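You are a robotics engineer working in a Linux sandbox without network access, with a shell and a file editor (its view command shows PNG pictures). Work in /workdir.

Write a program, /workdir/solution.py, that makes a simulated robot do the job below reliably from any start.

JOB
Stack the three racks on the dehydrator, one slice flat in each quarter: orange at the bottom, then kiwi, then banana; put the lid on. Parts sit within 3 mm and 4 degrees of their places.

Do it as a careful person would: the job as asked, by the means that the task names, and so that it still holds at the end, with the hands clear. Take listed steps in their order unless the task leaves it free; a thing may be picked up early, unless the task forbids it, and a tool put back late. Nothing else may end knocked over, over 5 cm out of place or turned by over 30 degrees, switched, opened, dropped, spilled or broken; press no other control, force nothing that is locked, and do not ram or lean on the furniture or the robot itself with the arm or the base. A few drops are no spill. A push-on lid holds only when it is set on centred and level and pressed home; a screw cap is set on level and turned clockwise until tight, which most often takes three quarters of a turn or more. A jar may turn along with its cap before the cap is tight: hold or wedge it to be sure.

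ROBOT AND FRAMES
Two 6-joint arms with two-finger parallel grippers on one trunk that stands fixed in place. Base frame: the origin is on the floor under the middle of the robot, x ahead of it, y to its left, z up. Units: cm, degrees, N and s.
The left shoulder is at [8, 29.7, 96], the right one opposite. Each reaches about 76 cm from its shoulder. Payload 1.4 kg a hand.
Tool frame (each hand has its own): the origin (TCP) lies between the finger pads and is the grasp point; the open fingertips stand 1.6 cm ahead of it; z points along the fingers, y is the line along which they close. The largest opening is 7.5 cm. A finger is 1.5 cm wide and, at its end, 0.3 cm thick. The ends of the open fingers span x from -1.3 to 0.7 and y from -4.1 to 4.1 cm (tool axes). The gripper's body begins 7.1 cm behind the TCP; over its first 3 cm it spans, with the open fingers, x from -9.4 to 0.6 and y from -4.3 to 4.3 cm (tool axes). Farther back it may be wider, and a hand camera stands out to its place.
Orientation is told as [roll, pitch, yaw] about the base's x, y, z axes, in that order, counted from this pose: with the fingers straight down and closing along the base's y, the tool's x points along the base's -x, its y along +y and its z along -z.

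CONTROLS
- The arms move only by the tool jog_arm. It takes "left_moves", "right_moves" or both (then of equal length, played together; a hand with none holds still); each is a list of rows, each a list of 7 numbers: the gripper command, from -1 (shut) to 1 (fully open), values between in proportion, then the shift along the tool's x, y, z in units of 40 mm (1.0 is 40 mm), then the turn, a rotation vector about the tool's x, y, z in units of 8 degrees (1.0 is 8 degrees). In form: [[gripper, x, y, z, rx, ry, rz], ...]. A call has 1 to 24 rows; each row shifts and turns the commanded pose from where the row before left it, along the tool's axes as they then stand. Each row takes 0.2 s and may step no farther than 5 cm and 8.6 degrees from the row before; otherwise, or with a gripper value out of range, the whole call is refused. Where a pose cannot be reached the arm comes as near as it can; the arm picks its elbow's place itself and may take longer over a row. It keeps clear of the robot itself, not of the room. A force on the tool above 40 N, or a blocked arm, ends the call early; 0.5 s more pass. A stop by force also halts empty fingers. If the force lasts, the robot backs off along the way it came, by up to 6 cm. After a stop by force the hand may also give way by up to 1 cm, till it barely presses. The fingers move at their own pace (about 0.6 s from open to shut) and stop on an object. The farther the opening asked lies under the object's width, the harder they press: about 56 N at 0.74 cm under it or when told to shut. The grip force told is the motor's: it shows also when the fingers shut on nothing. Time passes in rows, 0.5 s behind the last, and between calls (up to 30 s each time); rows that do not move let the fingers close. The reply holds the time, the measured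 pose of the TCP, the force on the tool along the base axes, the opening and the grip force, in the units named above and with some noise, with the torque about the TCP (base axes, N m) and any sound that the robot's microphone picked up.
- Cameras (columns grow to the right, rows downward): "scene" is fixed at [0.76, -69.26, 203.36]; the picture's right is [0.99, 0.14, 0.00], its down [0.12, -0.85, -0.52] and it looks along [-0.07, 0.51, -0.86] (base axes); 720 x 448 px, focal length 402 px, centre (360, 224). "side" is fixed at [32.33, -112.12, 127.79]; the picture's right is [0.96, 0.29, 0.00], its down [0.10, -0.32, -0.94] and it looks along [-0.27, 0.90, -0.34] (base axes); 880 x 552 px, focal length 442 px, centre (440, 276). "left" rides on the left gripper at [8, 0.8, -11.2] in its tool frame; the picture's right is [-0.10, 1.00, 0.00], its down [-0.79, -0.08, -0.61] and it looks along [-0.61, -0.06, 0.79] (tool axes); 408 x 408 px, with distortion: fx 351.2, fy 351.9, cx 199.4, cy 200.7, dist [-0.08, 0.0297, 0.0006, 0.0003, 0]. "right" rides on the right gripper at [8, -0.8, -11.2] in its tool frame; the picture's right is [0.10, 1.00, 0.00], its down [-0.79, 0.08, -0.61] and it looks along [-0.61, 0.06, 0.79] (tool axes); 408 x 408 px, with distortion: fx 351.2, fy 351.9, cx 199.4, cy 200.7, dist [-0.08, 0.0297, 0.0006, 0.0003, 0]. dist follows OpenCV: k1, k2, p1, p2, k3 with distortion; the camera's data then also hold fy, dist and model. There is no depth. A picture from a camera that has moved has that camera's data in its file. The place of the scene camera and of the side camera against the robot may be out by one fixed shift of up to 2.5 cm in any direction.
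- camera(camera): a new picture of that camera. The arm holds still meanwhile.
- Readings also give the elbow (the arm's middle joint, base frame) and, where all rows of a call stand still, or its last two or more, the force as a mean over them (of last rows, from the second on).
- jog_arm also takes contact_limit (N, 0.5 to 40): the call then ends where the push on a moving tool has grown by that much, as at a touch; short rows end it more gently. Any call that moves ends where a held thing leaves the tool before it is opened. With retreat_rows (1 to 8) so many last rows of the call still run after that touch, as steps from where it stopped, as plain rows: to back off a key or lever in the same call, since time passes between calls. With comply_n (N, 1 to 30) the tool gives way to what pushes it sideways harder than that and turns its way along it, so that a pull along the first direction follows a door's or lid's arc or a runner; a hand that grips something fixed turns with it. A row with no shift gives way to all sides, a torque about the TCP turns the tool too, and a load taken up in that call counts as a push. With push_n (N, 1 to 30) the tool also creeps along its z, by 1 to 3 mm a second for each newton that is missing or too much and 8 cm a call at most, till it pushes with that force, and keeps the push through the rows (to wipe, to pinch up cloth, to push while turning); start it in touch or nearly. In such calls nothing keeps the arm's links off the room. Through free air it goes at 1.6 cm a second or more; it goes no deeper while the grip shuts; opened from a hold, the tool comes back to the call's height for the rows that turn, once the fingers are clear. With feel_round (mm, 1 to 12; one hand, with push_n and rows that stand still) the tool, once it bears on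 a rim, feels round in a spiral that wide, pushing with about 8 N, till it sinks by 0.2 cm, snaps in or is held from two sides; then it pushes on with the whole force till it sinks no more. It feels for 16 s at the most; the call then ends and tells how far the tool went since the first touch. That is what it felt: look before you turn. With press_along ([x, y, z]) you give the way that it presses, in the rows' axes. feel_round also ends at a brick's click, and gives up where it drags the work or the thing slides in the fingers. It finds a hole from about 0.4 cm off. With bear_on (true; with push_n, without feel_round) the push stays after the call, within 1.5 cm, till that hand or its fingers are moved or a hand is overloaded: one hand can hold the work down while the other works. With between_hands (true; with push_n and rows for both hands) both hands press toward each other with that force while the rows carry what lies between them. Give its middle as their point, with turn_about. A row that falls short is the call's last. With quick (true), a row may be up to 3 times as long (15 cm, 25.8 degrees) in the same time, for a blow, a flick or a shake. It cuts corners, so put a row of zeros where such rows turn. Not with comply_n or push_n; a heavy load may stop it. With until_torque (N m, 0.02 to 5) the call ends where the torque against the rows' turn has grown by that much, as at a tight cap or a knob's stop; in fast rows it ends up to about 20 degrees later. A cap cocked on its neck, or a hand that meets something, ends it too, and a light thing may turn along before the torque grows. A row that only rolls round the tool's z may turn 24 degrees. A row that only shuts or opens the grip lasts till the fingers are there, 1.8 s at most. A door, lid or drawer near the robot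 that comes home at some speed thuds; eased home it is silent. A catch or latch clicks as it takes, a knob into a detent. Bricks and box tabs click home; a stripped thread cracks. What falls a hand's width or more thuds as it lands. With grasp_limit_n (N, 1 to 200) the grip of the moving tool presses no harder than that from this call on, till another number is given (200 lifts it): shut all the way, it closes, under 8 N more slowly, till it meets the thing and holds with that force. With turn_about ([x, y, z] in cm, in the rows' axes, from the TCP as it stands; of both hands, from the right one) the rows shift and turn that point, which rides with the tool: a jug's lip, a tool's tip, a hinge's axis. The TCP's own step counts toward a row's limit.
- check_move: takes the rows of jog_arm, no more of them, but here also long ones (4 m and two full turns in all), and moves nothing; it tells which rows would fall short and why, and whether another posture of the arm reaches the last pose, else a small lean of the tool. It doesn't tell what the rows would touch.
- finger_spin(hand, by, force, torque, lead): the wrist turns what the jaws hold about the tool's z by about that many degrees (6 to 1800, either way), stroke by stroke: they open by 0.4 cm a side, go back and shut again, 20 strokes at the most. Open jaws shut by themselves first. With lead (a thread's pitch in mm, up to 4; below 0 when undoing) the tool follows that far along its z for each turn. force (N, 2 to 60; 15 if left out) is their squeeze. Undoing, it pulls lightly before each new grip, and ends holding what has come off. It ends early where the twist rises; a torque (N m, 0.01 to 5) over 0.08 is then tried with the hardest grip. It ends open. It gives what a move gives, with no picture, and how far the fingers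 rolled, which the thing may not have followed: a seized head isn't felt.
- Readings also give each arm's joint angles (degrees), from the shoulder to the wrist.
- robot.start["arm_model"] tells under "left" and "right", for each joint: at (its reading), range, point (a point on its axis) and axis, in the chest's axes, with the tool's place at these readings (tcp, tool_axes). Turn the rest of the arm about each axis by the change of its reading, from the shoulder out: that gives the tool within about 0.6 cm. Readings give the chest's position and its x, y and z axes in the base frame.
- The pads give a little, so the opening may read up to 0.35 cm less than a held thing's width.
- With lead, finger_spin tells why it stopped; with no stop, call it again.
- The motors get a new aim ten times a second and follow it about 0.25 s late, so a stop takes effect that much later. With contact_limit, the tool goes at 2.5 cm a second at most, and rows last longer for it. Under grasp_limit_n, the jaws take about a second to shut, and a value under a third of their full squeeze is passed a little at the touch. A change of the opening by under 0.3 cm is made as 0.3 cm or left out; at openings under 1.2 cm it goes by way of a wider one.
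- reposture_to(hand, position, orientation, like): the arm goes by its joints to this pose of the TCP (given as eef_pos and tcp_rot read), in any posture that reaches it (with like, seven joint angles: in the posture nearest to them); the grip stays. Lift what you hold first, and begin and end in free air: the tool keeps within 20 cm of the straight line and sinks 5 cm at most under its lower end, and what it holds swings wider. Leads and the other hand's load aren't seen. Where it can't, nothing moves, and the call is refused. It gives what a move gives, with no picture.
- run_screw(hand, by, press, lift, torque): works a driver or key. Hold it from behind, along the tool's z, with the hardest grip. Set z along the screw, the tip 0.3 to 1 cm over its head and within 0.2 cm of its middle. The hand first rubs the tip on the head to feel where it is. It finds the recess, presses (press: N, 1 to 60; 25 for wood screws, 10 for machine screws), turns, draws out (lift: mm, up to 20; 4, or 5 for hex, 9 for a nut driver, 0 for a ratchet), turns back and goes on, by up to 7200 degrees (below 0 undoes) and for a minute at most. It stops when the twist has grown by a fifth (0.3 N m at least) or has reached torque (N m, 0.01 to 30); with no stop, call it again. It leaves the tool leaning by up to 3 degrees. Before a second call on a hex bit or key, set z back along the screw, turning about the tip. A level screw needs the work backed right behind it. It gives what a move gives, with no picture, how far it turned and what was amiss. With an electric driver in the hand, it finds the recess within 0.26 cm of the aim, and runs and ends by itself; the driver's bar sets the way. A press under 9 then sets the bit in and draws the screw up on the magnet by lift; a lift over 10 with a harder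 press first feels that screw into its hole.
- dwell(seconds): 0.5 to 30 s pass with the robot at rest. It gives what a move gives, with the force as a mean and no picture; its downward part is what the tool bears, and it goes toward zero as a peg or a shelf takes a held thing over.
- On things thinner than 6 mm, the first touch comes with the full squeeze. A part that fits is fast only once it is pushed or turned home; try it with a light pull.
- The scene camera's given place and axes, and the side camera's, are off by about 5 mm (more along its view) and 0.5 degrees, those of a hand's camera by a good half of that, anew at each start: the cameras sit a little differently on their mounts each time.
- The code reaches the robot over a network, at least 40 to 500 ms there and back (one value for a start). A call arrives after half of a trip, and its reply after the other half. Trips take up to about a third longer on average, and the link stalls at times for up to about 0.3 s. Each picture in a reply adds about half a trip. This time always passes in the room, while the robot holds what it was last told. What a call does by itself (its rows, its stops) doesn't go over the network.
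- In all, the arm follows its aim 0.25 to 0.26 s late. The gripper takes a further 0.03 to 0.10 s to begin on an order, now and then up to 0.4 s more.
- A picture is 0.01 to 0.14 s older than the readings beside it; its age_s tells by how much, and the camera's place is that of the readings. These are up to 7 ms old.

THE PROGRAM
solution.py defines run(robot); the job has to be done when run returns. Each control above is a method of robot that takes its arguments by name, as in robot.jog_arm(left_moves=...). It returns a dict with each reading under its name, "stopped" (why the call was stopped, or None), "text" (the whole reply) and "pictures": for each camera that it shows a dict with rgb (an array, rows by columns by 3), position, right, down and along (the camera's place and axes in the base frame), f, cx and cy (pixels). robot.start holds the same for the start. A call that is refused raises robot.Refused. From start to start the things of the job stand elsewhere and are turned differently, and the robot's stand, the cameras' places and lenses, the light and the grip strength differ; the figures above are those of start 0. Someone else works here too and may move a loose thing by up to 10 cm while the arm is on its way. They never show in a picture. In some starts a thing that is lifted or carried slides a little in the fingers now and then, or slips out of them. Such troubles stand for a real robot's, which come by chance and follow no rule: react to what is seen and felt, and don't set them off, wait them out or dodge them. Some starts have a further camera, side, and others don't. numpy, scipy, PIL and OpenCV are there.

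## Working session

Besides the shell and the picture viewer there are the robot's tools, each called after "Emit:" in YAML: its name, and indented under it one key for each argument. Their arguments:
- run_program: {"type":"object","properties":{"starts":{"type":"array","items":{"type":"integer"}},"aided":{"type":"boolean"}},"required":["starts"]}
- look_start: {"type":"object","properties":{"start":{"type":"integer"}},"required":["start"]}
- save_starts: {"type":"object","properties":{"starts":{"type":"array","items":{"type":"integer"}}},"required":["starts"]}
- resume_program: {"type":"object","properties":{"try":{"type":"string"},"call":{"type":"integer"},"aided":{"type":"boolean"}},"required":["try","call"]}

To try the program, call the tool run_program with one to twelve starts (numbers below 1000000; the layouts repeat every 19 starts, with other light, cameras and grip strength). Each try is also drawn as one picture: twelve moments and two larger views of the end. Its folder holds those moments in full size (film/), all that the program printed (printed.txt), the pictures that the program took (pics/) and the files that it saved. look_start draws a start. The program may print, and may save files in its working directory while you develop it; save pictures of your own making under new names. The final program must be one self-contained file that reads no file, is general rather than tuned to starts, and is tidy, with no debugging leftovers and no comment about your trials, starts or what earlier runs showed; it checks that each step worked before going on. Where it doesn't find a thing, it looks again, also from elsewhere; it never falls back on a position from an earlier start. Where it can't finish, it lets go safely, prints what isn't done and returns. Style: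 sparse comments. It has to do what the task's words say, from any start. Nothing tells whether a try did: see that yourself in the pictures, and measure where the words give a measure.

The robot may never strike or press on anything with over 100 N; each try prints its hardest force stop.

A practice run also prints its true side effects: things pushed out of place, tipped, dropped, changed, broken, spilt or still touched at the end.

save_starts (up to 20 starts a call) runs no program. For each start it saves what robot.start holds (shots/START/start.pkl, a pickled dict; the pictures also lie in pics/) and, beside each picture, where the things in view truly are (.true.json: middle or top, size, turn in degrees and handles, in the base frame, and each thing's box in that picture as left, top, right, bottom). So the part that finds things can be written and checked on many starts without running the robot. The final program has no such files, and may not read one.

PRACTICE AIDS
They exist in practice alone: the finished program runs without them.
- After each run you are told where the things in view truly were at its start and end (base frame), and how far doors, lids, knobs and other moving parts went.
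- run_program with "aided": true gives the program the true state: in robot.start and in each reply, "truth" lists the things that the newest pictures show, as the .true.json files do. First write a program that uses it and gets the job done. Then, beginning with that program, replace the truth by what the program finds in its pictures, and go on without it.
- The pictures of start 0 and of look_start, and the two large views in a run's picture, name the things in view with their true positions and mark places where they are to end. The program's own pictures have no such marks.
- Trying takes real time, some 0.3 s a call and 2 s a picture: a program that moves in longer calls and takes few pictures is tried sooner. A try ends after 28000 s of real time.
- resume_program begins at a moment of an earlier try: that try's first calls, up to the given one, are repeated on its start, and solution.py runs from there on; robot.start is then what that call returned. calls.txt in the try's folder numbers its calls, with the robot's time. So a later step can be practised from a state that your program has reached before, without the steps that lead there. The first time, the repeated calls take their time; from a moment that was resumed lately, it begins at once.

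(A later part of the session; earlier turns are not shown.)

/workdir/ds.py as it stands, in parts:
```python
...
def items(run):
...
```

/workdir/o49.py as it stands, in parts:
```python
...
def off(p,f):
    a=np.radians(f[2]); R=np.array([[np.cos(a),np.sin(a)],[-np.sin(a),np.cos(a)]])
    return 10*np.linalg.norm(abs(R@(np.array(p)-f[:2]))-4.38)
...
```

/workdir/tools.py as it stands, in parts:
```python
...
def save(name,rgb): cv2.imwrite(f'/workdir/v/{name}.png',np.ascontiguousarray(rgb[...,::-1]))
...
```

View /workdir/v/last049.png

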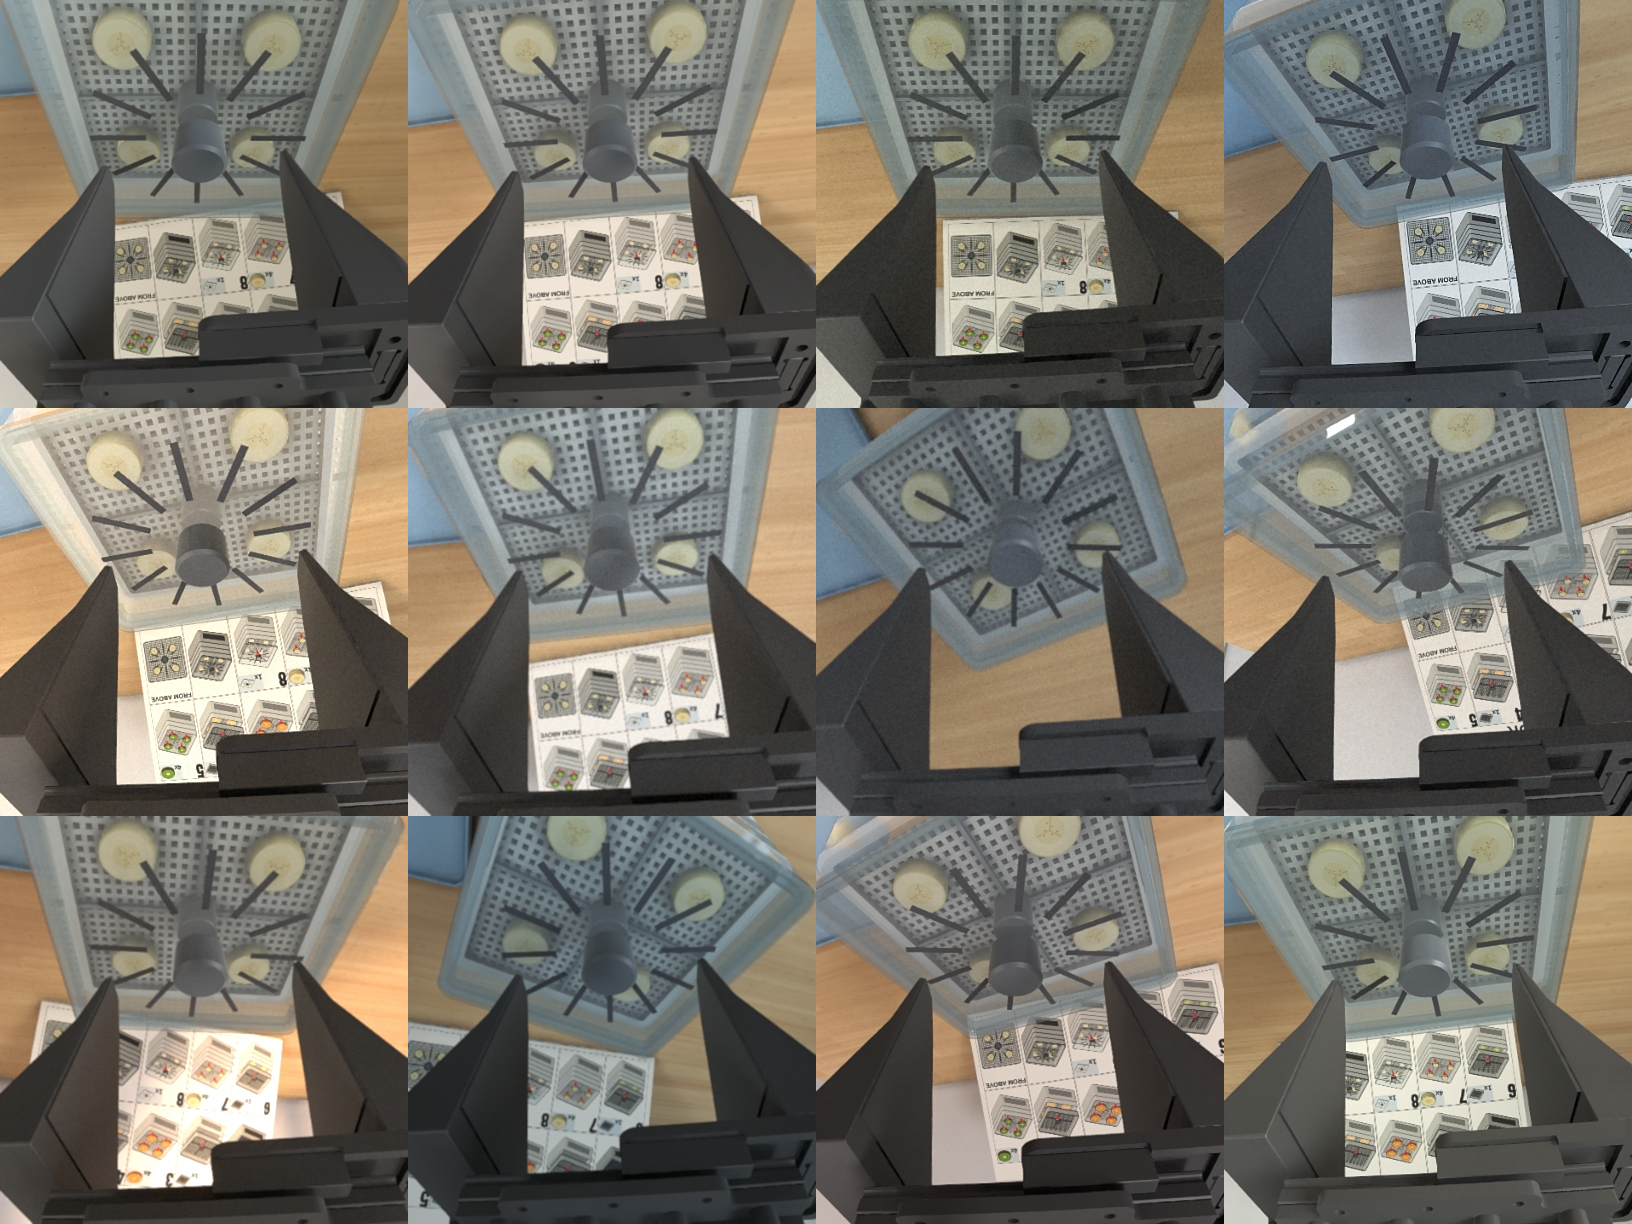

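Emit:
run_program:
  starts: [312,313,314,315,316,317,318,319,320,321,322,323]

```text
start 312: the program ran to its end; ended at 862 s after 468 calls; force stops 0; side effects: none; picture: runs/050_start312/film.png
truly, at the start (base frame, cm): dehydrator base middle [40.3, 38.2, 78.2], turned -96.0 degrees; drying rack middle [42.1, 60.9, 76.0], turned -106.0 degrees; orange slice middle [47.8, 19.5, 75.0], turned 83.0 degrees; orange slice middle [46.9, 12.2, 75.0], turned 133.0 degrees; orange slice middle [46.0, 4.9, 75.0], turned -177.0 degrees; orange slice middle [45.1, -2.5, 75.0], turned -127.0 degrees; drying rack middle [64.8, 57.6, 76.0], turned -105.0 degrees; kiwi slice middle [40.8, 20.4, 75.0], turned 83.0 degrees; kiwi slice middle [39.9, 13.1, 75.0], turned 133.0 degrees; kiwi slice middle [39.0, 5.7, 75.0], turned -177.0 degrees; kiwi slice middle [38.1, -1.6, 75.0], turned -127.0 degrees; drying rack middle [52.8, 88.7, 76.0], turned 146.0 degrees; banana slice middle [34.9, 21.1, 75.1], turned 83.0 degrees; banana slice middle [34.0, 13.8, 75.1], turned 133.0 degrees; banana slice middle [31.2, 8.8, 75.1], turned -100.0 degrees; banana slice middle [32.2, -0.9, 75.1], turned -127.0 degrees
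truly, at the end (base frame, cm): dehydrator base middle [40.3, 38.2, 78.2], turned -96.0 degrees; drying rack middle [40.4, 38.3, 83.8], turned -97.0 degrees; orange slice middle [36.4, 43.1, 82.7], turned 67.0 degrees; orange slice middle [45.1, 42.1, 82.7], turned -148.0 degrees; orange slice middle [35.5, 34.4, 82.7], turned -108.0 degrees; orange slice middle [44.2, 33.4, 82.7], turned -128.0 degrees; drying rack middle [40.4, 38.2, 87.1], turned -97.0 degrees; kiwi slice middle [35.6, 34.5, 86.0], turned 157.0 degrees; kiwi slice middle [45.3, 42.1, 86.0], turned -158.0 degrees; kiwi slice middle [44.2, 33.5, 86.0], turned 172.0 degrees; kiwi slice middle [36.6, 43.1, 86.0], turned -54.0 degrees; drying rack middle [40.3, 38.2, 90.4], turned 83.0 degrees; banana slice middle [35.5, 34.3, 89.4], turned 111.0 degrees; banana slice middle [44.3, 33.4, 89.4], turned 167.0 degrees; banana slice middle [45.2, 41.9, 89.4], turned -76.0 degrees; banana slice middle [36.5, 43.1, 89.4], turned -59.0 degrees

start 313: the program ran to its end; ended at 830 s after 469 calls; force stops 0; side effects: none; picture: runs/050_start313/film.png
truly, at the start (base frame, cm): dehydrator base middle [40.5, 39.8, 78.2], turned -90.0 degrees; drying rack middle [43.2, 60.3, 76.0], turned -98.0 degrees; orange slice middle [46.3, 20.5, 75.0], turned 79.0 degrees; orange slice middle [44.9, 13.2, 75.0], turned 129.0 degrees; orange slice middle [43.6, 5.9, 75.0], turned 179.0 degrees; orange slice middle [42.2, -1.3, 75.0], turned -131.0 degrees; drying rack middle [64.8, 63.0, 76.0], turned -98.0 degrees; kiwi slice middle [39.4, 21.8, 75.0], turned 79.0 degrees; kiwi slice middle [38.1, 14.5, 75.0], turned 129.0 degrees; kiwi slice middle [36.7, 7.2, 75.0], turned 179.0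 degrees; kiwi slice middle [35.3, -0.1, 75.0], turned -131.0 degrees; drying rack middle [45.1, 81.2, 76.0], turned -99.0 degrees; banana slice middle [33.5, 22.9, 75.1], turned 79.0 degrees; banana slice middle [32.2, 15.6, 75.1], turned 129.0 degrees; banana slice middle [30.8, 8.3, 75.1], turned 179.0 degrees; banana slice middle [29.4, 1.0, 75.1], turned -131.0 degrees
truly, at the end (base frame, cm): dehydrator base middle [40.5, 39.8, 78.2], turned -90.0 degrees; drying rack middle [40.5, 39.8, 83.8], turned -90.0 degrees; orange slice middle [36.2, 44.2, 82.7], turned 104.0 degrees; orange slice middle [36.1, 35.4, 82.7], turned -107.0 degrees; orange slice middle [44.8, 44.1, 82.7], turned -46.0 degrees; drying rack middle [40.5, 39.8, 90.4], turned -90.0 degrees; kiwi slice middle [44.9, 44.1, 86.0], turned 89.0 degrees; kiwi slice middle [36.1, 35.4, 86.0], turned -161.0 degrees; kiwi slice middle [36.3, 44.2, 86.0], turned 179.0 degrees; kiwi slice middle [45.0, 35.3, 86.0], turned -120.0 degrees; drying rack middle [40.6, 39.8, 87.1], turned -90.0 degrees; banana slice middle [44.8, 35.4, 89.4], turned 99.0 degrees; banana slice middle [36.1, 35.4, 89.4], turned 169.0 degrees; banana slice middle [36.1, 44.1, 89.4], turned -126.0 degrees; banana slice middle [44.9, 44.1, 89.4], turned -66.0 degrees; dehydrator lid middle [40.5, 39.8, 93.6], turned 180.0 degrees

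start 314: the program ran to its end; ended at 1422 s after 718 calls; force stops 0; side effects: none; picture: runs/050_start314/film.png
truly, at the start (base frame, cm): dehydrator base middle [55.4, 7.8, 78.2], turned -81.0 degrees; drying rack middle [49.2, 34.2, 76.0], turned -96.0 degrees; orange slice middle [55.2, -9.3, 75.0], turned 87.0 degrees; orange slice middle [54.8, -16.6, 75.0], turned 137.0 degrees; orange slice middle [54.4, -24.0, 75.0], turned -173.0 degrees; orange slice middle [54.0, -31.4, 75.0], turned -123.0 degrees; drying rack middle [72.2, 32.1, 76.0], turned -88.0 degrees; kiwi slice middle [48.3, -8.9, 75.0], turned 87.0 degrees; kiwi slice middle [47.8, -16.2, 75.0], turned 137.0 degrees; kiwi slice middle [47.4, -23.6, 75.0], turned -173.0 degrees; kiwi slice middle [47.0, -31.0, 75.0], turned -123.0 degrees; drying rack middle [52.2, 58.2, 76.0], turned -134.0 degrees; banana slice middle [42.3, -8.5, 75.1], turned 87.0 degrees; banana slice middle [39.6, -17.8, 75.1], turned 58.0 degrees; banana slice middle [41.4, -23.3, 75.1], turned -173.0 degrees; banana slice middle [40.5, -28.5, 75.1], turned -97.0 degrees
truly, at the end (base frame, cm): dehydrator base middle [55.4, 7.8, 78.2], turned -81.0 degrees; drying rack middle [55.4, 7.8, 87.1], turned -171.0 degrees; orange slice middle [60.4, 4.3, 82.7], turned 43.0 degrees; orange slice middle [50.6, 11.4, 82.7], turned 160.0 degrees; orange slice middle [51.8, 2.8, 82.7], turned 156.0 degrees; orange slice middle [59.1, 12.9, 82.7], turned 116.0 degrees; drying rack middle [55.4, 7.8, 90.4], turned -81.0 degrees; kiwi slice middle [59.2, 12.8, 86.0], turned 160.0 degrees; kiwi slice middle [60.4, 4.2, 86.0], turned 163.0 degrees; kiwi slice middle [51.8, 2.7, 86.0], turned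 176.0 degrees; kiwi slice middle [50.3, 11.5, 86.0], turned -101.0 degrees; drying rack middle [55.5, 7.8, 83.8], turned -171.0 degrees; banana slice middle [50.4, 11.6, 89.4], turned 141.0 degrees; banana slice middle [59.2, 12.8, 89.4], turned 82.0 degrees; banana slice middle [60.6, 4.1, 89.4], turned 164.0 degrees; banana slice middle [51.8, 2.7, 89.4], turned -113.0 degrees

start 315: the program ran to its end; ended at 1058 s after 523 calls; force stops 0; side effects: none; picture: runs/050_start315/film.png
truly, at the start (base frame, cm): dehydrator base middle [35.7, 37.0, 78.2], turned -103.0 degrees; drying rack middle [35.6, 61.0, 76.0], turned -93.0 degrees; orange slice middle [39.1, 20.3, 75.0], turned 83.0 degrees; orange slice middle [38.2, 12.9, 75.0], turned 133.0 degrees; orange slice middle [37.3, 5.6, 75.0], turned -177.0 degrees; orange slice middle [36.4, -1.8, 75.0], turned -127.0 degrees; drying rack middle [59.7, 62.8, 76.0], turned -81.0 degrees; kiwi slice middle [32.1, 21.1, 75.0], turned 83.0 degrees; kiwi slice middle [31.2, 13.8, 75.0], turned 133.0 degrees; kiwi slice middle [30.3, 6.4, 75.0], turned -177.0 degrees; kiwi slice middle [29.4, -0.9, 75.0], turned -127.0 degrees; drying rack middle [39.6, 82.0, 76.0], turned -4.0 degrees; banana slice middle [24.5, 20.7, 75.1], turned -177.0 degrees; banana slice middle [25.3, 14.5, 75.1], turned 133.0 degrees; banana slice middle [24.4, 7.2, 75.1], turned -177.0 degrees; banana slice middle [23.5, -0.2, 75.1], turned -127.0 degrees
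truly, at the end (base frame, cm): dehydrator base middle [35.7, 37.0, 78.2], turned -103.0 degrees; drying rack middle [35.8, 37.0, 83.8], turned -102.0 degrees; orange slice middle [32.3, 42.3, 82.7], turned -180.0 degrees; orange slice middle [41.0, 40.3, 82.7], turned -103.0 degrees; orange slice middle [39.1, 31.7, 82.7], turned -136.0 degrees; drying rack middle [35.8, 37.1, 90.4], turned -103.0 degrees; kiwi slice middle [41.1, 40.4, 86.0], turned 50.0 degrees; kiwi slice middle [30.5, 33.8, 86.0], turned -171.0 degrees; kiwi slice middle [32.5, 42.3, 86.0], turned -105.0 degrees; kiwi slice middle [39.1, 31.7, 86.0], turned -120.0 degrees; drying rack middle [35.7, 37.0, 87.1], turned -13.0 degrees; banana slice middle [32.3, 42.2, 89.4], turned -148.0 degrees; banana slice middle [41.0, 40.4, 89.4], turned -155.0 degrees; banana slice middle [39.0, 31.8, 89.4], turned -115.0 degrees; banana slice middle [30.5, 33.7, 89.4], turned -50.0 degrees; dehydrator lid middle [35.7, 37.0, 93.6], turned -103.0 degrees

start 316: the program ran to its end; ended at 1590 s after 978 calls; force stops 0; side effects: none; picture: runs/050_start316/film.png
truly, at the start (base frame, cm): dehydrator base middle [56.8, 2.7, 78.2], turned -93.0 degrees; drying rack middle [55.1, 24.4, 76.0], turned -89.0 degrees; orange slice middle [57.9, -15.3, 75.0], turned 89.0 degrees; orange slice middle [57.8, -22.7, 75.0], turned 139.0 degrees; orange slice middle [57.6, -30.1, 75.0], turned -171.0 degrees; orange slice middle [57.5, -37.5, 75.0], turned -121.0 degrees; drying rack middle [77.0, 26.1, 76.0], turned -97.0 degrees; kiwi slice middle [50.9, -15.1, 75.0], turned 89.0 degrees; kiwi slice middle [50.8, -22.5, 75.0], turned 139.0 degrees; kiwi slice middle [50.6, -29.9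, 75.0], turned -171.0 degrees; kiwi slice middle [50.5, -37.3, 75.0], turned -121.0 degrees; drying rack middle [56.1, 48.6, 76.0], turned 91.0 degrees; banana slice middle [42.7, -17.5, 75.1], turned -107.0 degrees; banana slice middle [42.6, -23.7, 75.1], turned 151.0 degrees; banana slice middle [44.6, -29.8, 75.1], turned -171.0 degrees; banana slice middle [44.5, -37.2, 75.1], turned -121.0 degrees
truly, at the end (base frame, cm): dehydrator base middle [54.3, 2.5, 78.2], turned -93.0 degrees; drying rack middle [54.2, 2.4, 83.8], turned -93.0 degrees; orange slice middle [58.9, 6.7, 82.7], turned 106.0 degrees; orange slice middle [50.1, 7.1, 82.7], turned 155.0 degrees; orange slice middle [49.7, -1.7, 82.7], turned 176.0 degrees; orange slice middle [58.3, -2.0, 82.7], turned -50.0 degrees; drying rack middle [54.4, 2.4, 90.4], turned -93.0 degrees; kiwi slice middle [58.9, 6.7, 86.0], turned 116.0 degrees; kiwi slice middle [58.4, -1.9, 86.0], turned 179.0 degrees; kiwi slice middle [50.2, 7.0, 86.0], turned -171.0 degrees; kiwi slice middle [49.8, -1.7, 86.0], turned -75.0 degrees; drying rack middle [54.3, 2.5, 87.1], turned -3.0 degrees; banana slice middle [59.0, 6.4, 89.4], turned -52.0 degrees; banana slice middle [49.7, -1.7, 89.4], turned 148.0 degrees; banana slice middle [58.4, -2.2, 89.4], turned -144.0 degrees; banana slice middle [50.4, 7.0, 89.4], turned -94.0 degrees

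start 317: the program ran to its end; ended at 763 s after 465 calls; force stops 0; side effects: none; picture: runs/050_start317/film.png
truly, at the start (base frame, cm): dehydrator base middle [40.8, 37.3, 78.2], turned -99.0 degrees; drying rack middle [41.1, 58.1, 76.0], turned -92.0 degrees; orange slice middle [46.7, 19.7, 75.0], turned 85.0 degrees; orange slice middle [46.1, 12.3, 75.0], turned 135.0 degrees; orange slice middle [45.4, 4.9, 75.0], turned -175.0 degrees; orange slice middle [46.2, -3.7, 75.0], turned -155.0 degrees; drying rack middle [63.2, 63.5, 76.0], turned -99.0 degrees; kiwi slice middle [39.8, 20.3, 75.0], turned 85.0 degrees; kiwi slice middle [39.1, 12.9, 75.0], turned 135.0 degrees; kiwi slice middle [38.5, 5.5, 75.0], turned -175.0 degrees; kiwi slice middle [37.8, -1.8, 75.0], turned -125.0 degrees; drying rack middle [43.6, 78.7, 76.0], turned -94.0 degrees; banana slice middle [33.8, 20.8, 75.1], turned 85.0 degrees; banana slice middle [33.1, 13.4, 75.1], turned 135.0 degrees; banana slice middle [32.5, 6.1, 75.1], turned -175.0 degrees; banana slice middle [31.9, -1.3, 75.1], turned -125.0 degrees
truly, at the end (base frame, cm): dehydrator base middle [40.8, 37.3, 78.2], turned -99.0 degrees; drying rack middle [40.8, 37.3, 83.8], turned -100.0 degrees; orange slice middle [37.2, 42.4, 82.7], turned 85.0 degrees; orange slice middle [46.0, 40.9, 82.7], turned -110.0 degrees; orange slice middle [44.3, 32.2, 82.7], turned -165.0 degrees; drying rack middle [40.9, 37.3, 90.4], turned -100.0 degrees; kiwi slice middle [37.3, 42.2, 86.0], turned 75.0 degrees; kiwi slice middle [44.5, 32.2, 86.0], turned 116.0 degrees; kiwi slice middle [45.9, 40.8, 86.0], turned -100.0 degrees; kiwi slice middle [35.8, 33.7, 86.0], turned -40.0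 degrees; drying rack middle [40.9, 37.3, 87.1], turned -100.0 degrees; banana slice middle [35.8, 33.8, 89.4], turned 110.0 degrees; banana slice middle [46.0, 40.8, 89.4], turned 176.0 degrees; banana slice middle [44.4, 32.3, 89.4], turned -130.0 degrees; banana slice middle [37.3, 42.3, 89.4], turned -55.0 degrees; dehydrator lid middle [40.9, 37.2, 93.6], turned 80.0 degrees

start 318: the program ran to its end; ended at 1181 s after 630 calls; force stops 0; side effects: none; picture: runs/050_start318/film.png
truly, at the start (base frame, cm): dehydrator base middle [55.0, 11.9, 78.2], turned 1.0 degrees; drying rack middle [50.8, 35.0, 76.0], turned -98.0 degrees; orange slice middle [53.9, -13.0, 75.0], turned 131.0 degrees; orange slice middle [52.7, -20.3, 75.0], turned -179.0 degrees; orange slice middle [51.6, -27.6, 75.0], turned -129.0 degrees; drying rack middle [74.9, 34.9, 76.0], turned 81.0 degrees; kiwi slice middle [48.1, -4.6, 75.0], turned 81.0 degrees; kiwi slice middle [46.9, -11.9, 75.0], turned 131.0 degrees; kiwi slice middle [45.8, -19.2, 75.0], turned -179.0 degrees; kiwi slice middle [44.7, -26.6, 75.0], turned -129.0 degrees; drying rack middle [56.1, 54.7, 76.0], turned -99.0 degrees; banana slice middle [42.1, -3.7, 75.1], turned 81.0 degrees; banana slice middle [41.0, -11.0, 75.1], turned 131.0 degrees; banana slice middle [39.9, -18.3, 75.1], turned -179.0 degrees; banana slice middle [38.8, -25.7, 75.1], turned -129.0 degrees; dehydrator lid middle [74.0, -23.0, 75.9], turned 88.0 degrees
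truly, at the end (base frame, cm): dehydrator base middle [55.0, 11.9, 78.2], turned 1.0 degrees; drying rack middle [55.0, 11.8, 87.1], turned -179.0 degrees; orange slice middle [59.3, 16.3, 82.7], turned 143.0 degrees; orange slice middle [59.4, 7.7, 82.7], turned 127.0 degrees; orange slice middle [50.7, 7.5, 82.7], turned 161.0 degrees; orange slice middle [50.6, 16.2, 82.7], turned -72.0 degrees; drying rack middle [55.1, 11.9, 90.4], turned 91.0 degrees; kiwi slice middle [50.5, 16.2, 86.0], turned 98.0 degrees; kiwi slice middle [59.3, 16.3, 86.0], turned -163.0 degrees; kiwi slice middle [59.4, 7.6, 86.0], turned -157.0 degrees; kiwi slice middle [50.7, 7.4, 86.0], turned -178.0 degrees; drying rack middle [55.1, 11.9, 83.8], turned -180.0 degrees; banana slice middle [50.7, 16.2, 89.4], turned 117.0 degrees; banana slice middle [50.7, 7.6, 89.4], turned 157.0 degrees; banana slice middle [59.4, 16.4, 89.4], turned -119.0 degrees; banana slice middle [59.6, 7.7, 89.4], turned -94.0 degrees

start 319: the program ran to its end; ended at 977 s after 543 calls; force stops 0; side effects: none; picture: runs/050_start319/film.png
truly, at the start (base frame, cm): dehydrator base middle [52.0, 30.3, 78.2], turned -96.0 degrees; drying rack middle [50.4, 51.8, 76.0], turned -96.0 degrees; orange slice middle [55.0, 12.2, 75.0], turned 89.0 degrees; orange slice middle [54.9, 4.8, 75.0], turned 139.0 degrees; orange slice middle [54.8, -2.6, 75.0], turned -171.0 degrees; orange slice middle [54.7, -10.0, 75.0], turned -121.0 degrees; drying rack middle [71.6, 53.1, 76.0], turned -99.0 degrees; kiwi slice middle [48.0, 12.3, 75.0], turned 89.0 degrees; kiwi slice middle [47.9, 4.9, 75.0], turned 139.0 degrees; kiwi slice middle [47.8, -2.5, 75.0], turned -171.0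 degrees; kiwi slice middle [47.7, -9.9, 75.0], turned -121.0 degrees; drying rack middle [50.4, 72.3, 76.0], turned -90.0 degrees; banana slice middle [40.7, 11.2, 75.1], turned 47.0 degrees; banana slice middle [41.9, 5.0, 75.1], turned 139.0 degrees; banana slice middle [41.8, -2.4, 75.1], turned -171.0 degrees; banana slice middle [41.7, -9.8, 75.1], turned -121.0 degrees
truly, at the end (base frame, cm): dehydrator base middle [52.0, 30.3, 78.2], turned -96.0 degrees; drying rack middle [52.0, 30.3, 83.8], turned -96.0 degrees; orange slice middle [48.2, 35.2, 82.7], turned -167.0 degrees; orange slice middle [55.9, 25.7, 82.7], turned 167.0 degrees; orange slice middle [56.7, 34.2, 82.7], turned -33.0 degrees; drying rack middle [52.1, 30.3, 87.1], turned -96.0 degrees; kiwi slice middle [47.2, 26.4, 86.0], turned 178.0 degrees; kiwi slice middle [56.8, 34.2, 86.0], turned 161.0 degrees; kiwi slice middle [48.1, 35.2, 86.0], turned -128.0 degrees; kiwi slice middle [55.9, 25.5, 86.0], turned -118.0 degrees; drying rack middle [52.0, 30.4, 90.4], turned -96.0 degrees; banana slice middle [47.2, 26.3, 89.4], turned 60.0 degrees; banana slice middle [48.0, 35.2, 89.4], turned 178.0 degrees; banana slice middle [55.9, 25.6, 89.4], turned -138.0 degrees; banana slice middle [56.9, 34.2, 89.4], turned -77.0 degrees; dehydrator lid middle [52.0, 30.4, 93.6], turned -6.0 degrees

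start 320: the program ran to its end; ended at 1029 s after 558 calls; force stops 0; side effects: none; picture: runs/050_start320/film.png
truly, at the start (base frame, cm): dehydrator base middle [49.5, 29.9, 78.2], turned 88.0 degrees; drying rack middle [47.9, 50.4, 76.0], turned -90.0 degrees; orange slice middle [56.0, 14.1, 75.0], turned 92.0 degrees; orange slice middle [56.2, 6.8, 75.0], turned 142.0 degrees; orange slice middle [56.4, -0.6, 75.0], turned -168.0 degrees; orange slice middle [56.7, -8.0, 75.0], turned -118.0 degrees; drying rack middle [69.6, 56.5, 76.0], turned -86.0 degrees; kiwi slice middle [49.0, 13.9, 75.0], turned 92.0 degrees; kiwi slice middle [49.2, 6.5, 75.0], turned 142.0 degrees; kiwi slice middle [49.4, -0.9, 75.0], turned -168.0 degrees; kiwi slice middle [49.7, -8.3, 75.0], turned -118.0 degrees; drying rack middle [48.3, 75.8, 76.0], turned -87.0 degrees; banana slice middle [40.9, 12.5, 75.1], turned -148.0 degrees; banana slice middle [43.2, 6.3, 75.1], turned 142.0 degrees; banana slice middle [43.4, -1.1, 75.1], turned -168.0 degrees; banana slice middle [43.4, -6.2, 75.1], turned 176.0 degrees
truly, at the end (base frame, cm): dehydrator base middle [49.5, 29.9, 78.2], turned 88.0 degrees; drying rack middle [49.5, 29.9, 83.8], turned -92.0 degrees; orange slice middle [45.2, 34.3, 82.7], turned 54.0 degrees; orange slice middle [45.1, 25.6, 82.7], turned 144.0 degrees; orange slice middle [53.7, 25.4, 82.7], turned 174.0 degrees; orange slice middle [53.9, 34.0, 82.7], turned -22.0 degrees; drying rack middle [49.5, 30.0, 90.4], turned -92.0 degrees; kiwi slice middle [45.1, 25.7, 86.0], turned 165.0 degrees; kiwi slice middle [45.2, 34.5, 86.0], turned 179.0 degrees; kiwi slice middle [54.0, 34.2, 86.0], turned -85.0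 degrees; kiwi slice middle [53.7, 25.5, 86.0], turned -111.0 degrees; drying rack middle [49.5, 30.0, 87.1], turned -92.0 degrees; banana slice middle [44.9, 25.7, 89.4], turned -155.0 degrees; banana slice middle [45.3, 34.4, 89.4], turned 179.0 degrees; banana slice middle [53.7, 25.4, 89.4], turned -135.0 degrees; banana slice middle [54.1, 34.1, 89.4], turned -142.0 degrees

start 321: the program ran to its end; ended at 1321 s after 627 calls; force stops 0; side effects: none; picture: runs/050_start321/film.png
truly, at the start (base frame, cm): dehydrator base middle [53.8, 21.7, 78.2], turned -106.0 degrees; drying rack middle [53.9, 42.9, 76.0], turned -101.0 degrees; orange slice middle [57.9, 4.8, 75.0], turned 81.0 degrees; orange slice middle [56.7, -2.5, 75.0], turned 131.0 degrees; orange slice middle [55.5, -9.8, 75.0], turned -179.0 degrees; orange slice middle [54.4, -17.1, 75.0], turned -129.0 degrees; drying rack middle [77.8, 41.2, 76.0], turned -92.0 degrees; kiwi slice middle [51.0, 5.9, 75.0], turned 81.0 degrees; kiwi slice middle [49.8, -1.4, 75.0], turned 131.0 degrees; kiwi slice middle [48.6, -8.7, 75.0], turned -179.0 degrees; kiwi slice middle [47.5, -16.0, 75.0], turned -129.0 degrees; drying rack middle [64.1, 73.0, 76.0], turned -47.0 degrees; banana slice middle [45.0, 6.9, 75.1], turned 81.0 degrees; banana slice middle [41.5, -1.5, 75.1], turned 93.0 degrees; banana slice middle [42.0, -9.5, 75.1], turned 158.0 degrees; banana slice middle [39.6, -16.5, 75.1], turned -108.0 degrees
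truly, at the end (base frame, cm): dehydrator base middle [53.8, 21.7, 78.2], turned -106.0 degrees; drying rack middle [53.8, 21.7, 83.8], turned -106.0 degrees; orange slice middle [50.8, 27.1, 82.7], turned 174.0 degrees; orange slice middle [56.8, 16.3, 82.7], turned 158.0 degrees; orange slice middle [48.3, 18.7, 82.7], turned 175.0 degrees; drying rack middle [53.7, 21.7, 90.4], turned -106.0 degrees; kiwi slice middle [48.2, 18.8, 86.0], turned 84.0 degrees; kiwi slice middle [50.8, 27.2, 86.0], turned 164.0 degrees; kiwi slice middle [56.7, 16.4, 86.0], turned 169.0 degrees; kiwi slice middle [59.3, 24.7, 86.0], turned -58.0 degrees; drying rack middle [53.8, 21.7, 87.1], turned -106.0 degrees; banana slice middle [50.8, 27.1, 89.4], turned 109.0 degrees; banana slice middle [48.3, 18.7, 89.4], turned 86.0 degrees; banana slice middle [56.8, 16.2, 89.4], turned -174.0 degrees; banana slice middle [59.2, 24.7, 89.4], turned -60.0 degrees; dehydrator lid middle [53.7, 21.7, 93.6], turned 74.0 degrees

start 322: the program ran to its end; ended at 1221 s after 747 calls; force stops 0; side effects: none; picture: runs/050_start322/film.png
truly, at the start (base frame, cm): dehydrator base middle [53.6, 16.9, 78.2], turned -93.0 degrees; drying rack middle [52.0, 42.2, 76.0], turned -86.0 degrees; orange slice middle [58.5, 1.6, 75.0], turned 87.0 degrees; orange slice middle [58.1, -5.7, 75.0], turned 137.0 degrees; orange slice middle [57.6, -13.1, 75.0], turned -173.0 degrees; orange slice middle [57.2, -20.5, 75.0], turned -123.0 degrees; drying rack middle [73.9, 40.2, 76.0], turned 175.0 degrees; kiwi slice middle [51.5, 2.1, 75.0], turned 87.0 degrees; kiwi slice middle [51.1, -5.3, 75.0], turned 137.0 degrees; kiwi slice middle [50.6, -12.7, 75.0], turned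 -173.0 degrees; kiwi slice middle [50.2, -20.1, 75.0], turned -123.0 degrees; drying rack middle [52.4, 64.5, 76.0], turned 176.0 degrees; banana slice middle [45.5, 2.4, 75.1], turned 87.0 degrees; banana slice middle [45.1, -5.0, 75.1], turned 137.0 degrees; banana slice middle [44.7, -12.4, 75.1], turned -173.0 degrees; banana slice middle [44.2, -19.7, 75.1], turned -123.0 degrees
truly, at the end (base frame, cm): dehydrator base middle [53.6, 16.9, 78.2], turned -93.0 degrees; drying rack middle [53.7, 17.0, 83.8], turned 177.0 degrees; orange slice middle [57.7, 12.4, 82.7], turned 14.0 degrees; orange slice middle [58.4, 21.1, 82.7], turned -142.0 degrees; orange slice middle [49.1, 12.9, 82.7], turned 157.0 degrees; orange slice middle [49.4, 21.6, 82.7], turned -118.0 degrees; drying rack middle [53.6, 17.0, 90.4], turned 177.0 degrees; kiwi slice middle [58.1, 21.1, 86.0], turned 119.0 degrees; kiwi slice middle [48.9, 12.9, 86.0], turned 149.0 degrees; kiwi slice middle [57.8, 12.3, 86.0], turned -171.0 degrees; kiwi slice middle [49.5, 21.5, 86.0], turned -92.0 degrees; drying rack middle [53.6, 16.9, 87.1], turned 87.0 degrees; banana slice middle [49.5, 21.6, 89.4], turned 124.0 degrees; banana slice middle [48.9, 12.9, 89.4], turned 154.0 degrees; banana slice middle [58.2, 21.1, 89.4], turned -139.0 degrees; banana slice middle [57.9, 12.3, 89.4], turned -90.0 degrees

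start 323: the program ran to its end; ended at 1186 s after 579 calls; force stops 0; side effects: none; picture: runs/050_start323/film.png
truly, at the start (base frame, cm): dehydrator base middle [49.5, 28.6, 78.2], turned 95.0 degrees; drying rack middle [44.2, 48.3, 76.0], turned -81.0 degrees; orange slice middle [55.4, 11.0, 75.0], turned 97.0 degrees; orange slice middle [56.3, 3.7, 75.0], turned 147.0 degrees; orange slice middle [57.2, -3.7, 75.0], turned -163.0 degrees; orange slice middle [69.5, -11.7, 74.5], turned -106.0 degrees; drying rack middle [65.8, 59.0, 76.0], turned -84.0 degrees; kiwi slice middle [48.4, 10.2, 75.0], turned 97.0 degrees; kiwi slice middle [49.3, 2.8, 75.0], turned 147.0 degrees; kiwi slice middle [50.2, -4.5, 75.0], turned -163.0 degrees; kiwi slice middle [51.2, -11.9, 75.0], turned -113.0 degrees; drying rack middle [40.6, 77.7, 76.0], turned -77.0 degrees; banana slice middle [40.7, 6.4, 75.1], turned 14.0 degrees; banana slice middle [41.4, 0.5, 75.1], turned 44.0 degrees; banana slice middle [44.3, -5.3, 75.1], turned -163.0 degrees; banana slice middle [45.2, -12.6, 75.1], turned -113.0 degrees
truly, at the end (base frame, cm): dehydrator base middle [49.5, 28.6, 78.2], turned 95.0 degrees; drying rack middle [49.6, 28.6, 83.8], turned -175.0 degrees; orange slice middle [44.8, 32.6, 82.7], turned 140.0 degrees; orange slice middle [53.5, 33.1, 82.7], turned -134.0 degrees; orange slice middle [54.4, 24.7, 82.7], turned -175.0 degrees; orange slice middle [45.5, 23.9, 82.7], turned -95.0 degrees; drying rack middle [49.5, 28.6, 90.4], turned -85.0 degrees; kiwi slice middle [54.3, 24.7, 86.0], turned 101.0 degrees; kiwi slice middle [44.8, 32.6, 86.0], turned -155.0 degrees; kiwi slice middle [45.6, 23.9, 86.0], turned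 -129.0 degrees; kiwi slice middle [53.7, 33.4, 86.0], turned -35.0 degrees; drying rack middle [49.5, 28.6, 87.1], turned -175.0 degrees; banana slice middle [44.8, 32.6, 89.4], turned 9.0 degrees; banana slice middle [45.5, 23.9, 89.4], turned 29.0 degrees; banana slice middle [54.2, 24.6, 89.4], turned -125.0 degrees; banana slice middle [53.4, 33.3, 89.4], turned -69.0 degrees
```

```bash
cd /workdir && for s in $(seq 312 323); do echo -n "$s:[$(head -3 runs/050_start$s/printed.txt)] "; done; echo; python3 - <<'E'
from PIL import Image
import glob
W=Image.new('RGB',(408*4,408*3))
for i,s in enumerate(range(312,324)):
    f=max(glob.glob(f'/workdir/runs/050_start{s}/pics/*left*.png'),key=lambda f:int(f.split('/')[-1].split('_')[0]))
    W.paste(Image.open(f).resize((408,408)),(408*(i%4),408*(i//4)))
W.save('/workdir/v/last050.png')
E
cat > o50.py <<'E'
import numpy as np
from o49 import off
D={
312:((40.3,38.2,-96),[(40.4,38.3,-97),(40.4,38.2,-97),(40.3,38.2,83)],None,[[(36.4,43.1),(45.1,42.1),(35.5,34.4),(44.2,33.4)],[(35.6,34.5),(45.3,42.1),(44.2,33.5),(36.6,43.1)],[(35.5,34.3),(44.3,33.4),(45.2,41.9),(36.5,43.1)]]),
313:((40.5,39.8,-90),[(40.5,39.8,-90),(40.6,39.8,-90),(40.5,39.8,-90)],(40.5,39.8,180),[[(36.2,44.2),(36.1,35.4),(44.8,44.1)],[(44.9,44.1),(36.1,35.4),(36.3,44.2),(45.0,35.3)],[(44.8,35.4),(36.1,35.4),(36.1,44.1),(44.9,44.1)]]),
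314:((55.4,7.8,-81),[(55.5,7.8,-171),(55.4,7.8,-171),(55.4,7.8,-81)],None,[[(60.4,4.3),(50.6,11.4),(51.8,2.8),(59.1,12.9)],[(59.2,12.8),(60.4,4.2),(51.8,2.7),(50.3,11.5)],[(50.4,11.6),(59.2,12.8),(60.6,4.1),(51.8,2.7)]]),
315:((35.7,37.0,-103),[(35.8,37.0,-102),(35.7,37.0,-13),(35.8,37.1,-103)],(35.7,37.0,-103),[[(32.3,42.3),(41.0,40.3),(39.1,31.7)],[(41.1,40.4),(30.5,33.8),(32.5,42.3),(39.1,31.7)],[(32.3,42.2),(41.0,40.4),(39.0,31.8),(30.5,33.7)]]),
316:((54.3,2.5,-93),[(54.2,2.4,-93),(54.3,2.5,-3),(54.4,2.4,-93)],None,[[(58.9,6.7),(50.1,7.1),(49.7,-1.7),(58.3,-2.0)],[(58.9,6.7),(58.4,-1.9),(50.2,7.0),(49.8,-1.7)],[(59.0,6.4),(49.7,-1.7),(58.4,-2.2),(50.4,7.0)]]),
317:((40.8,37.3,-99),[(40.8,37.3,-100),(40.9,37.3,-100),(40.9,37.3,-100)],(40.9,37.2,80),[[(37.2,42.4),(46.0,40.9),(44.3,32.2)],[(37.3,42.2),(44.5,32.2),(45.9,40.8),(35.8,33.7)],[(35.8,33.8),(46.0,40.8),(44.4,32.3),(37.3,42.3)]]),
318:((55.0,11.9,1),[(55.1,11.9,-180),(55.0,11.8,-179),(55.1,11.9,91)],None,[[(59.3,16.3),(59.4,7.7),(50.7,7.5),(50.6,16.2)],[(50.5,16.2),(59.3,16.3),(59.4,7.6),(50.7,7.4)],[(50.7,16.2),(50.7,7.6),(59.4,16.4),(59.6,7.7)]]),
319:((52.0,30.3,-96),[(52.0,30.3,-96),(52.1,30.3,-96),(52.0,30.4,-96)],(52.0,30.4,-6),[[(48.2,35.2),(55.9,25.7),(56.7,34.2)],[(47.2,26.4),(56.8,34.2),(48.1,35.2),(55.9,25.5)],[(47.2,26.3),(48.0,35.2),(55.9,25.6),(56.9,34.2)]]),
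320:((49.5,29.9,88),[(49.5,29.9,-92),(49.5,30.0,-92),(49.5,30.0,-92)],None,[[(45.2,34.3),(45.1,25.6),(53.7,25.4),(53.9,34.0)],[(45.1,25.7),(45.2,34.5),(54.0,34.2),(53.7,25.5)],[(44.9,25.7),(45.3,34.4),(53.7,25.4),(54.1,34.1)]]),
321:((53.8,21.7,-106),[(53.8,21.7,-106),(53.8,21.7,-106),(53.7,21.7,-106)],(53.7,21.7,74),[[(50.8,27.1),(56.8,16.3),(48.3,18.7)],[(48.2,18.8),(50.8,27.2),(56.7,16.4),(59.3,24.7)],[(50.8,27.1),(48.3,18.7),(56.8,16.2),(59.2,24.7)]]),
322:((53.6,16.9,-93),[(53.7,17.0,177),(53.6,16.9,87),(53.6,17.0,177)],None,[[(57.7,12.4),(58.4,21.1),(49.1,12.9),(49.4,21.6)],[(58.1,21.1),(48.9,12.9),(57.8,12.3),(49.5,21.5)],[(49.5,21.6),(48.9,12.9),(58.2,21.1),(57.9,12.3)]]),
323:((49.5,28.6,95),[(49.6,28.6,-175),(49.5,28.6,-175),(49.5,28.6,-85)],None,[[(44.8,32.6),(53.5,33.1),(54.4,24.7),(45.5,23.9)],[(54.3,24.7),(44.8,32.6),(45.6,23.9),(53.7,33.4)],[(44.8,32.6),(45.5,23.9),(54.2,24.6),(53.4,33.3)]]),
}
for s,(b,rs,l,sl) in D.items():
    print(s,'racks %.1f'%max(10*np.hypot(r[0]-b[0],r[1]-b[1]) for r in rs),'lid',l and '%.1f'%(10*np.hypot(l[0]-b[0],l[1]-b[1])),
      'slices/rack %.1f'%max(off(p,r) for r,ps in zip(rs,sl) for p in ps),'slices/base %.1f'%max(off(p,b) for ps in sl for p in ps), 'listed',sum(map(len,sl)))
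E
python3 o50.py; head -5 runs/050_start316/calls.txt; cat u1.py; cat runs/050_start316/pics/100_left.json 2>/dev/null | head -c 600; ls runs/050_start316/pics | sed -n 100,106p
```

```text
312:[] 313:[] 314:[] 315:[] 316:[] 317:[] 318:[] 319:[] 320:[] 321:[] 322:[] 323:[] 
312 racks 1.4 lid None slices/rack 2.0 slices/base 2.3 listed 12
313 racks 1.0 lid 0.0 slices/rack 1.2 slices/base 1.8 listed 11
314 racks 1.0 lid None slices/rack 2.0 slices/base 2.2 listed 12
315 racks 1.4 lid 0.0 slices/rack 2.7 slices/base 1.9 listed 11
316 racks 1.4 lid None slices/rack 2.1 slices/base 2.7 listed 12
317 racks 1.0 lid 1.4 slices/rack 1.8 slices/base 2.4 listed 11
318 racks 1.0 lid None slices/rack 2.0 slices/base 1.8 listed 12
319 racks 1.0 lid 1.0 slices/rack 2.1 slices/base 2.1 listed 11
320 racks 1.0 lid None slices/rack 1.8 slices/base 1.8 listed 12
321 racks 1.0 lid 1.0 slices/rack 2.1 slices/base 2.1 listed 11
322 racks 1.4 lid None slices/rack 1.8 slices/base 2.0 listed 12
323 racks 1.0 lid None slices/rack 2.6 slices/base 2.5 listed 12
1 3.7 s jog_arm
2 6.9 s jog_arm
3 7.0 s camera
4 9.3 s jog_arm
5 9.4 s camera
import sys,glob,json,cv2,numpy as np,os
run=sys.argv[1]; a,b=int(sys.argv[2]),int(sys.argv[3]); hand=sys.argv[4] if len(sys.argv)>4 else '*'
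fs=sorted(glob.glob(f'runs/{run}/pics/*_{hand}.png'),key=lambda f:int(os.path.basename(f).split('_')[0]))
fs=[f for f in fs if a<=int(os.path.basename(f).split('_')[0])<=b][:20]
ims=[]
for f in fs:
    j=json.load(open(f[:-4]+'.json')); im=cv2.resize(cv2.imread(f),(300,300)); cv2.putText(im,os.path.basename(f)[:-4],(3,15),0,.5,(0,0,255),2); ims.append(im)
    print(os.path.basename(f)[:-4],j['position'],np.round(j['along'],2))
while len(ims)%5: ims.append(ims[0]*0)
cv2.imwrite('v/g.png',np.vstack([np.hstack(ims[i:i+5]) for i in range(0,len(ims),5)]))
183_right.png
190_right.json
190_right.png
195_right.json
195_right.png
198_right.json
198_right.png
```

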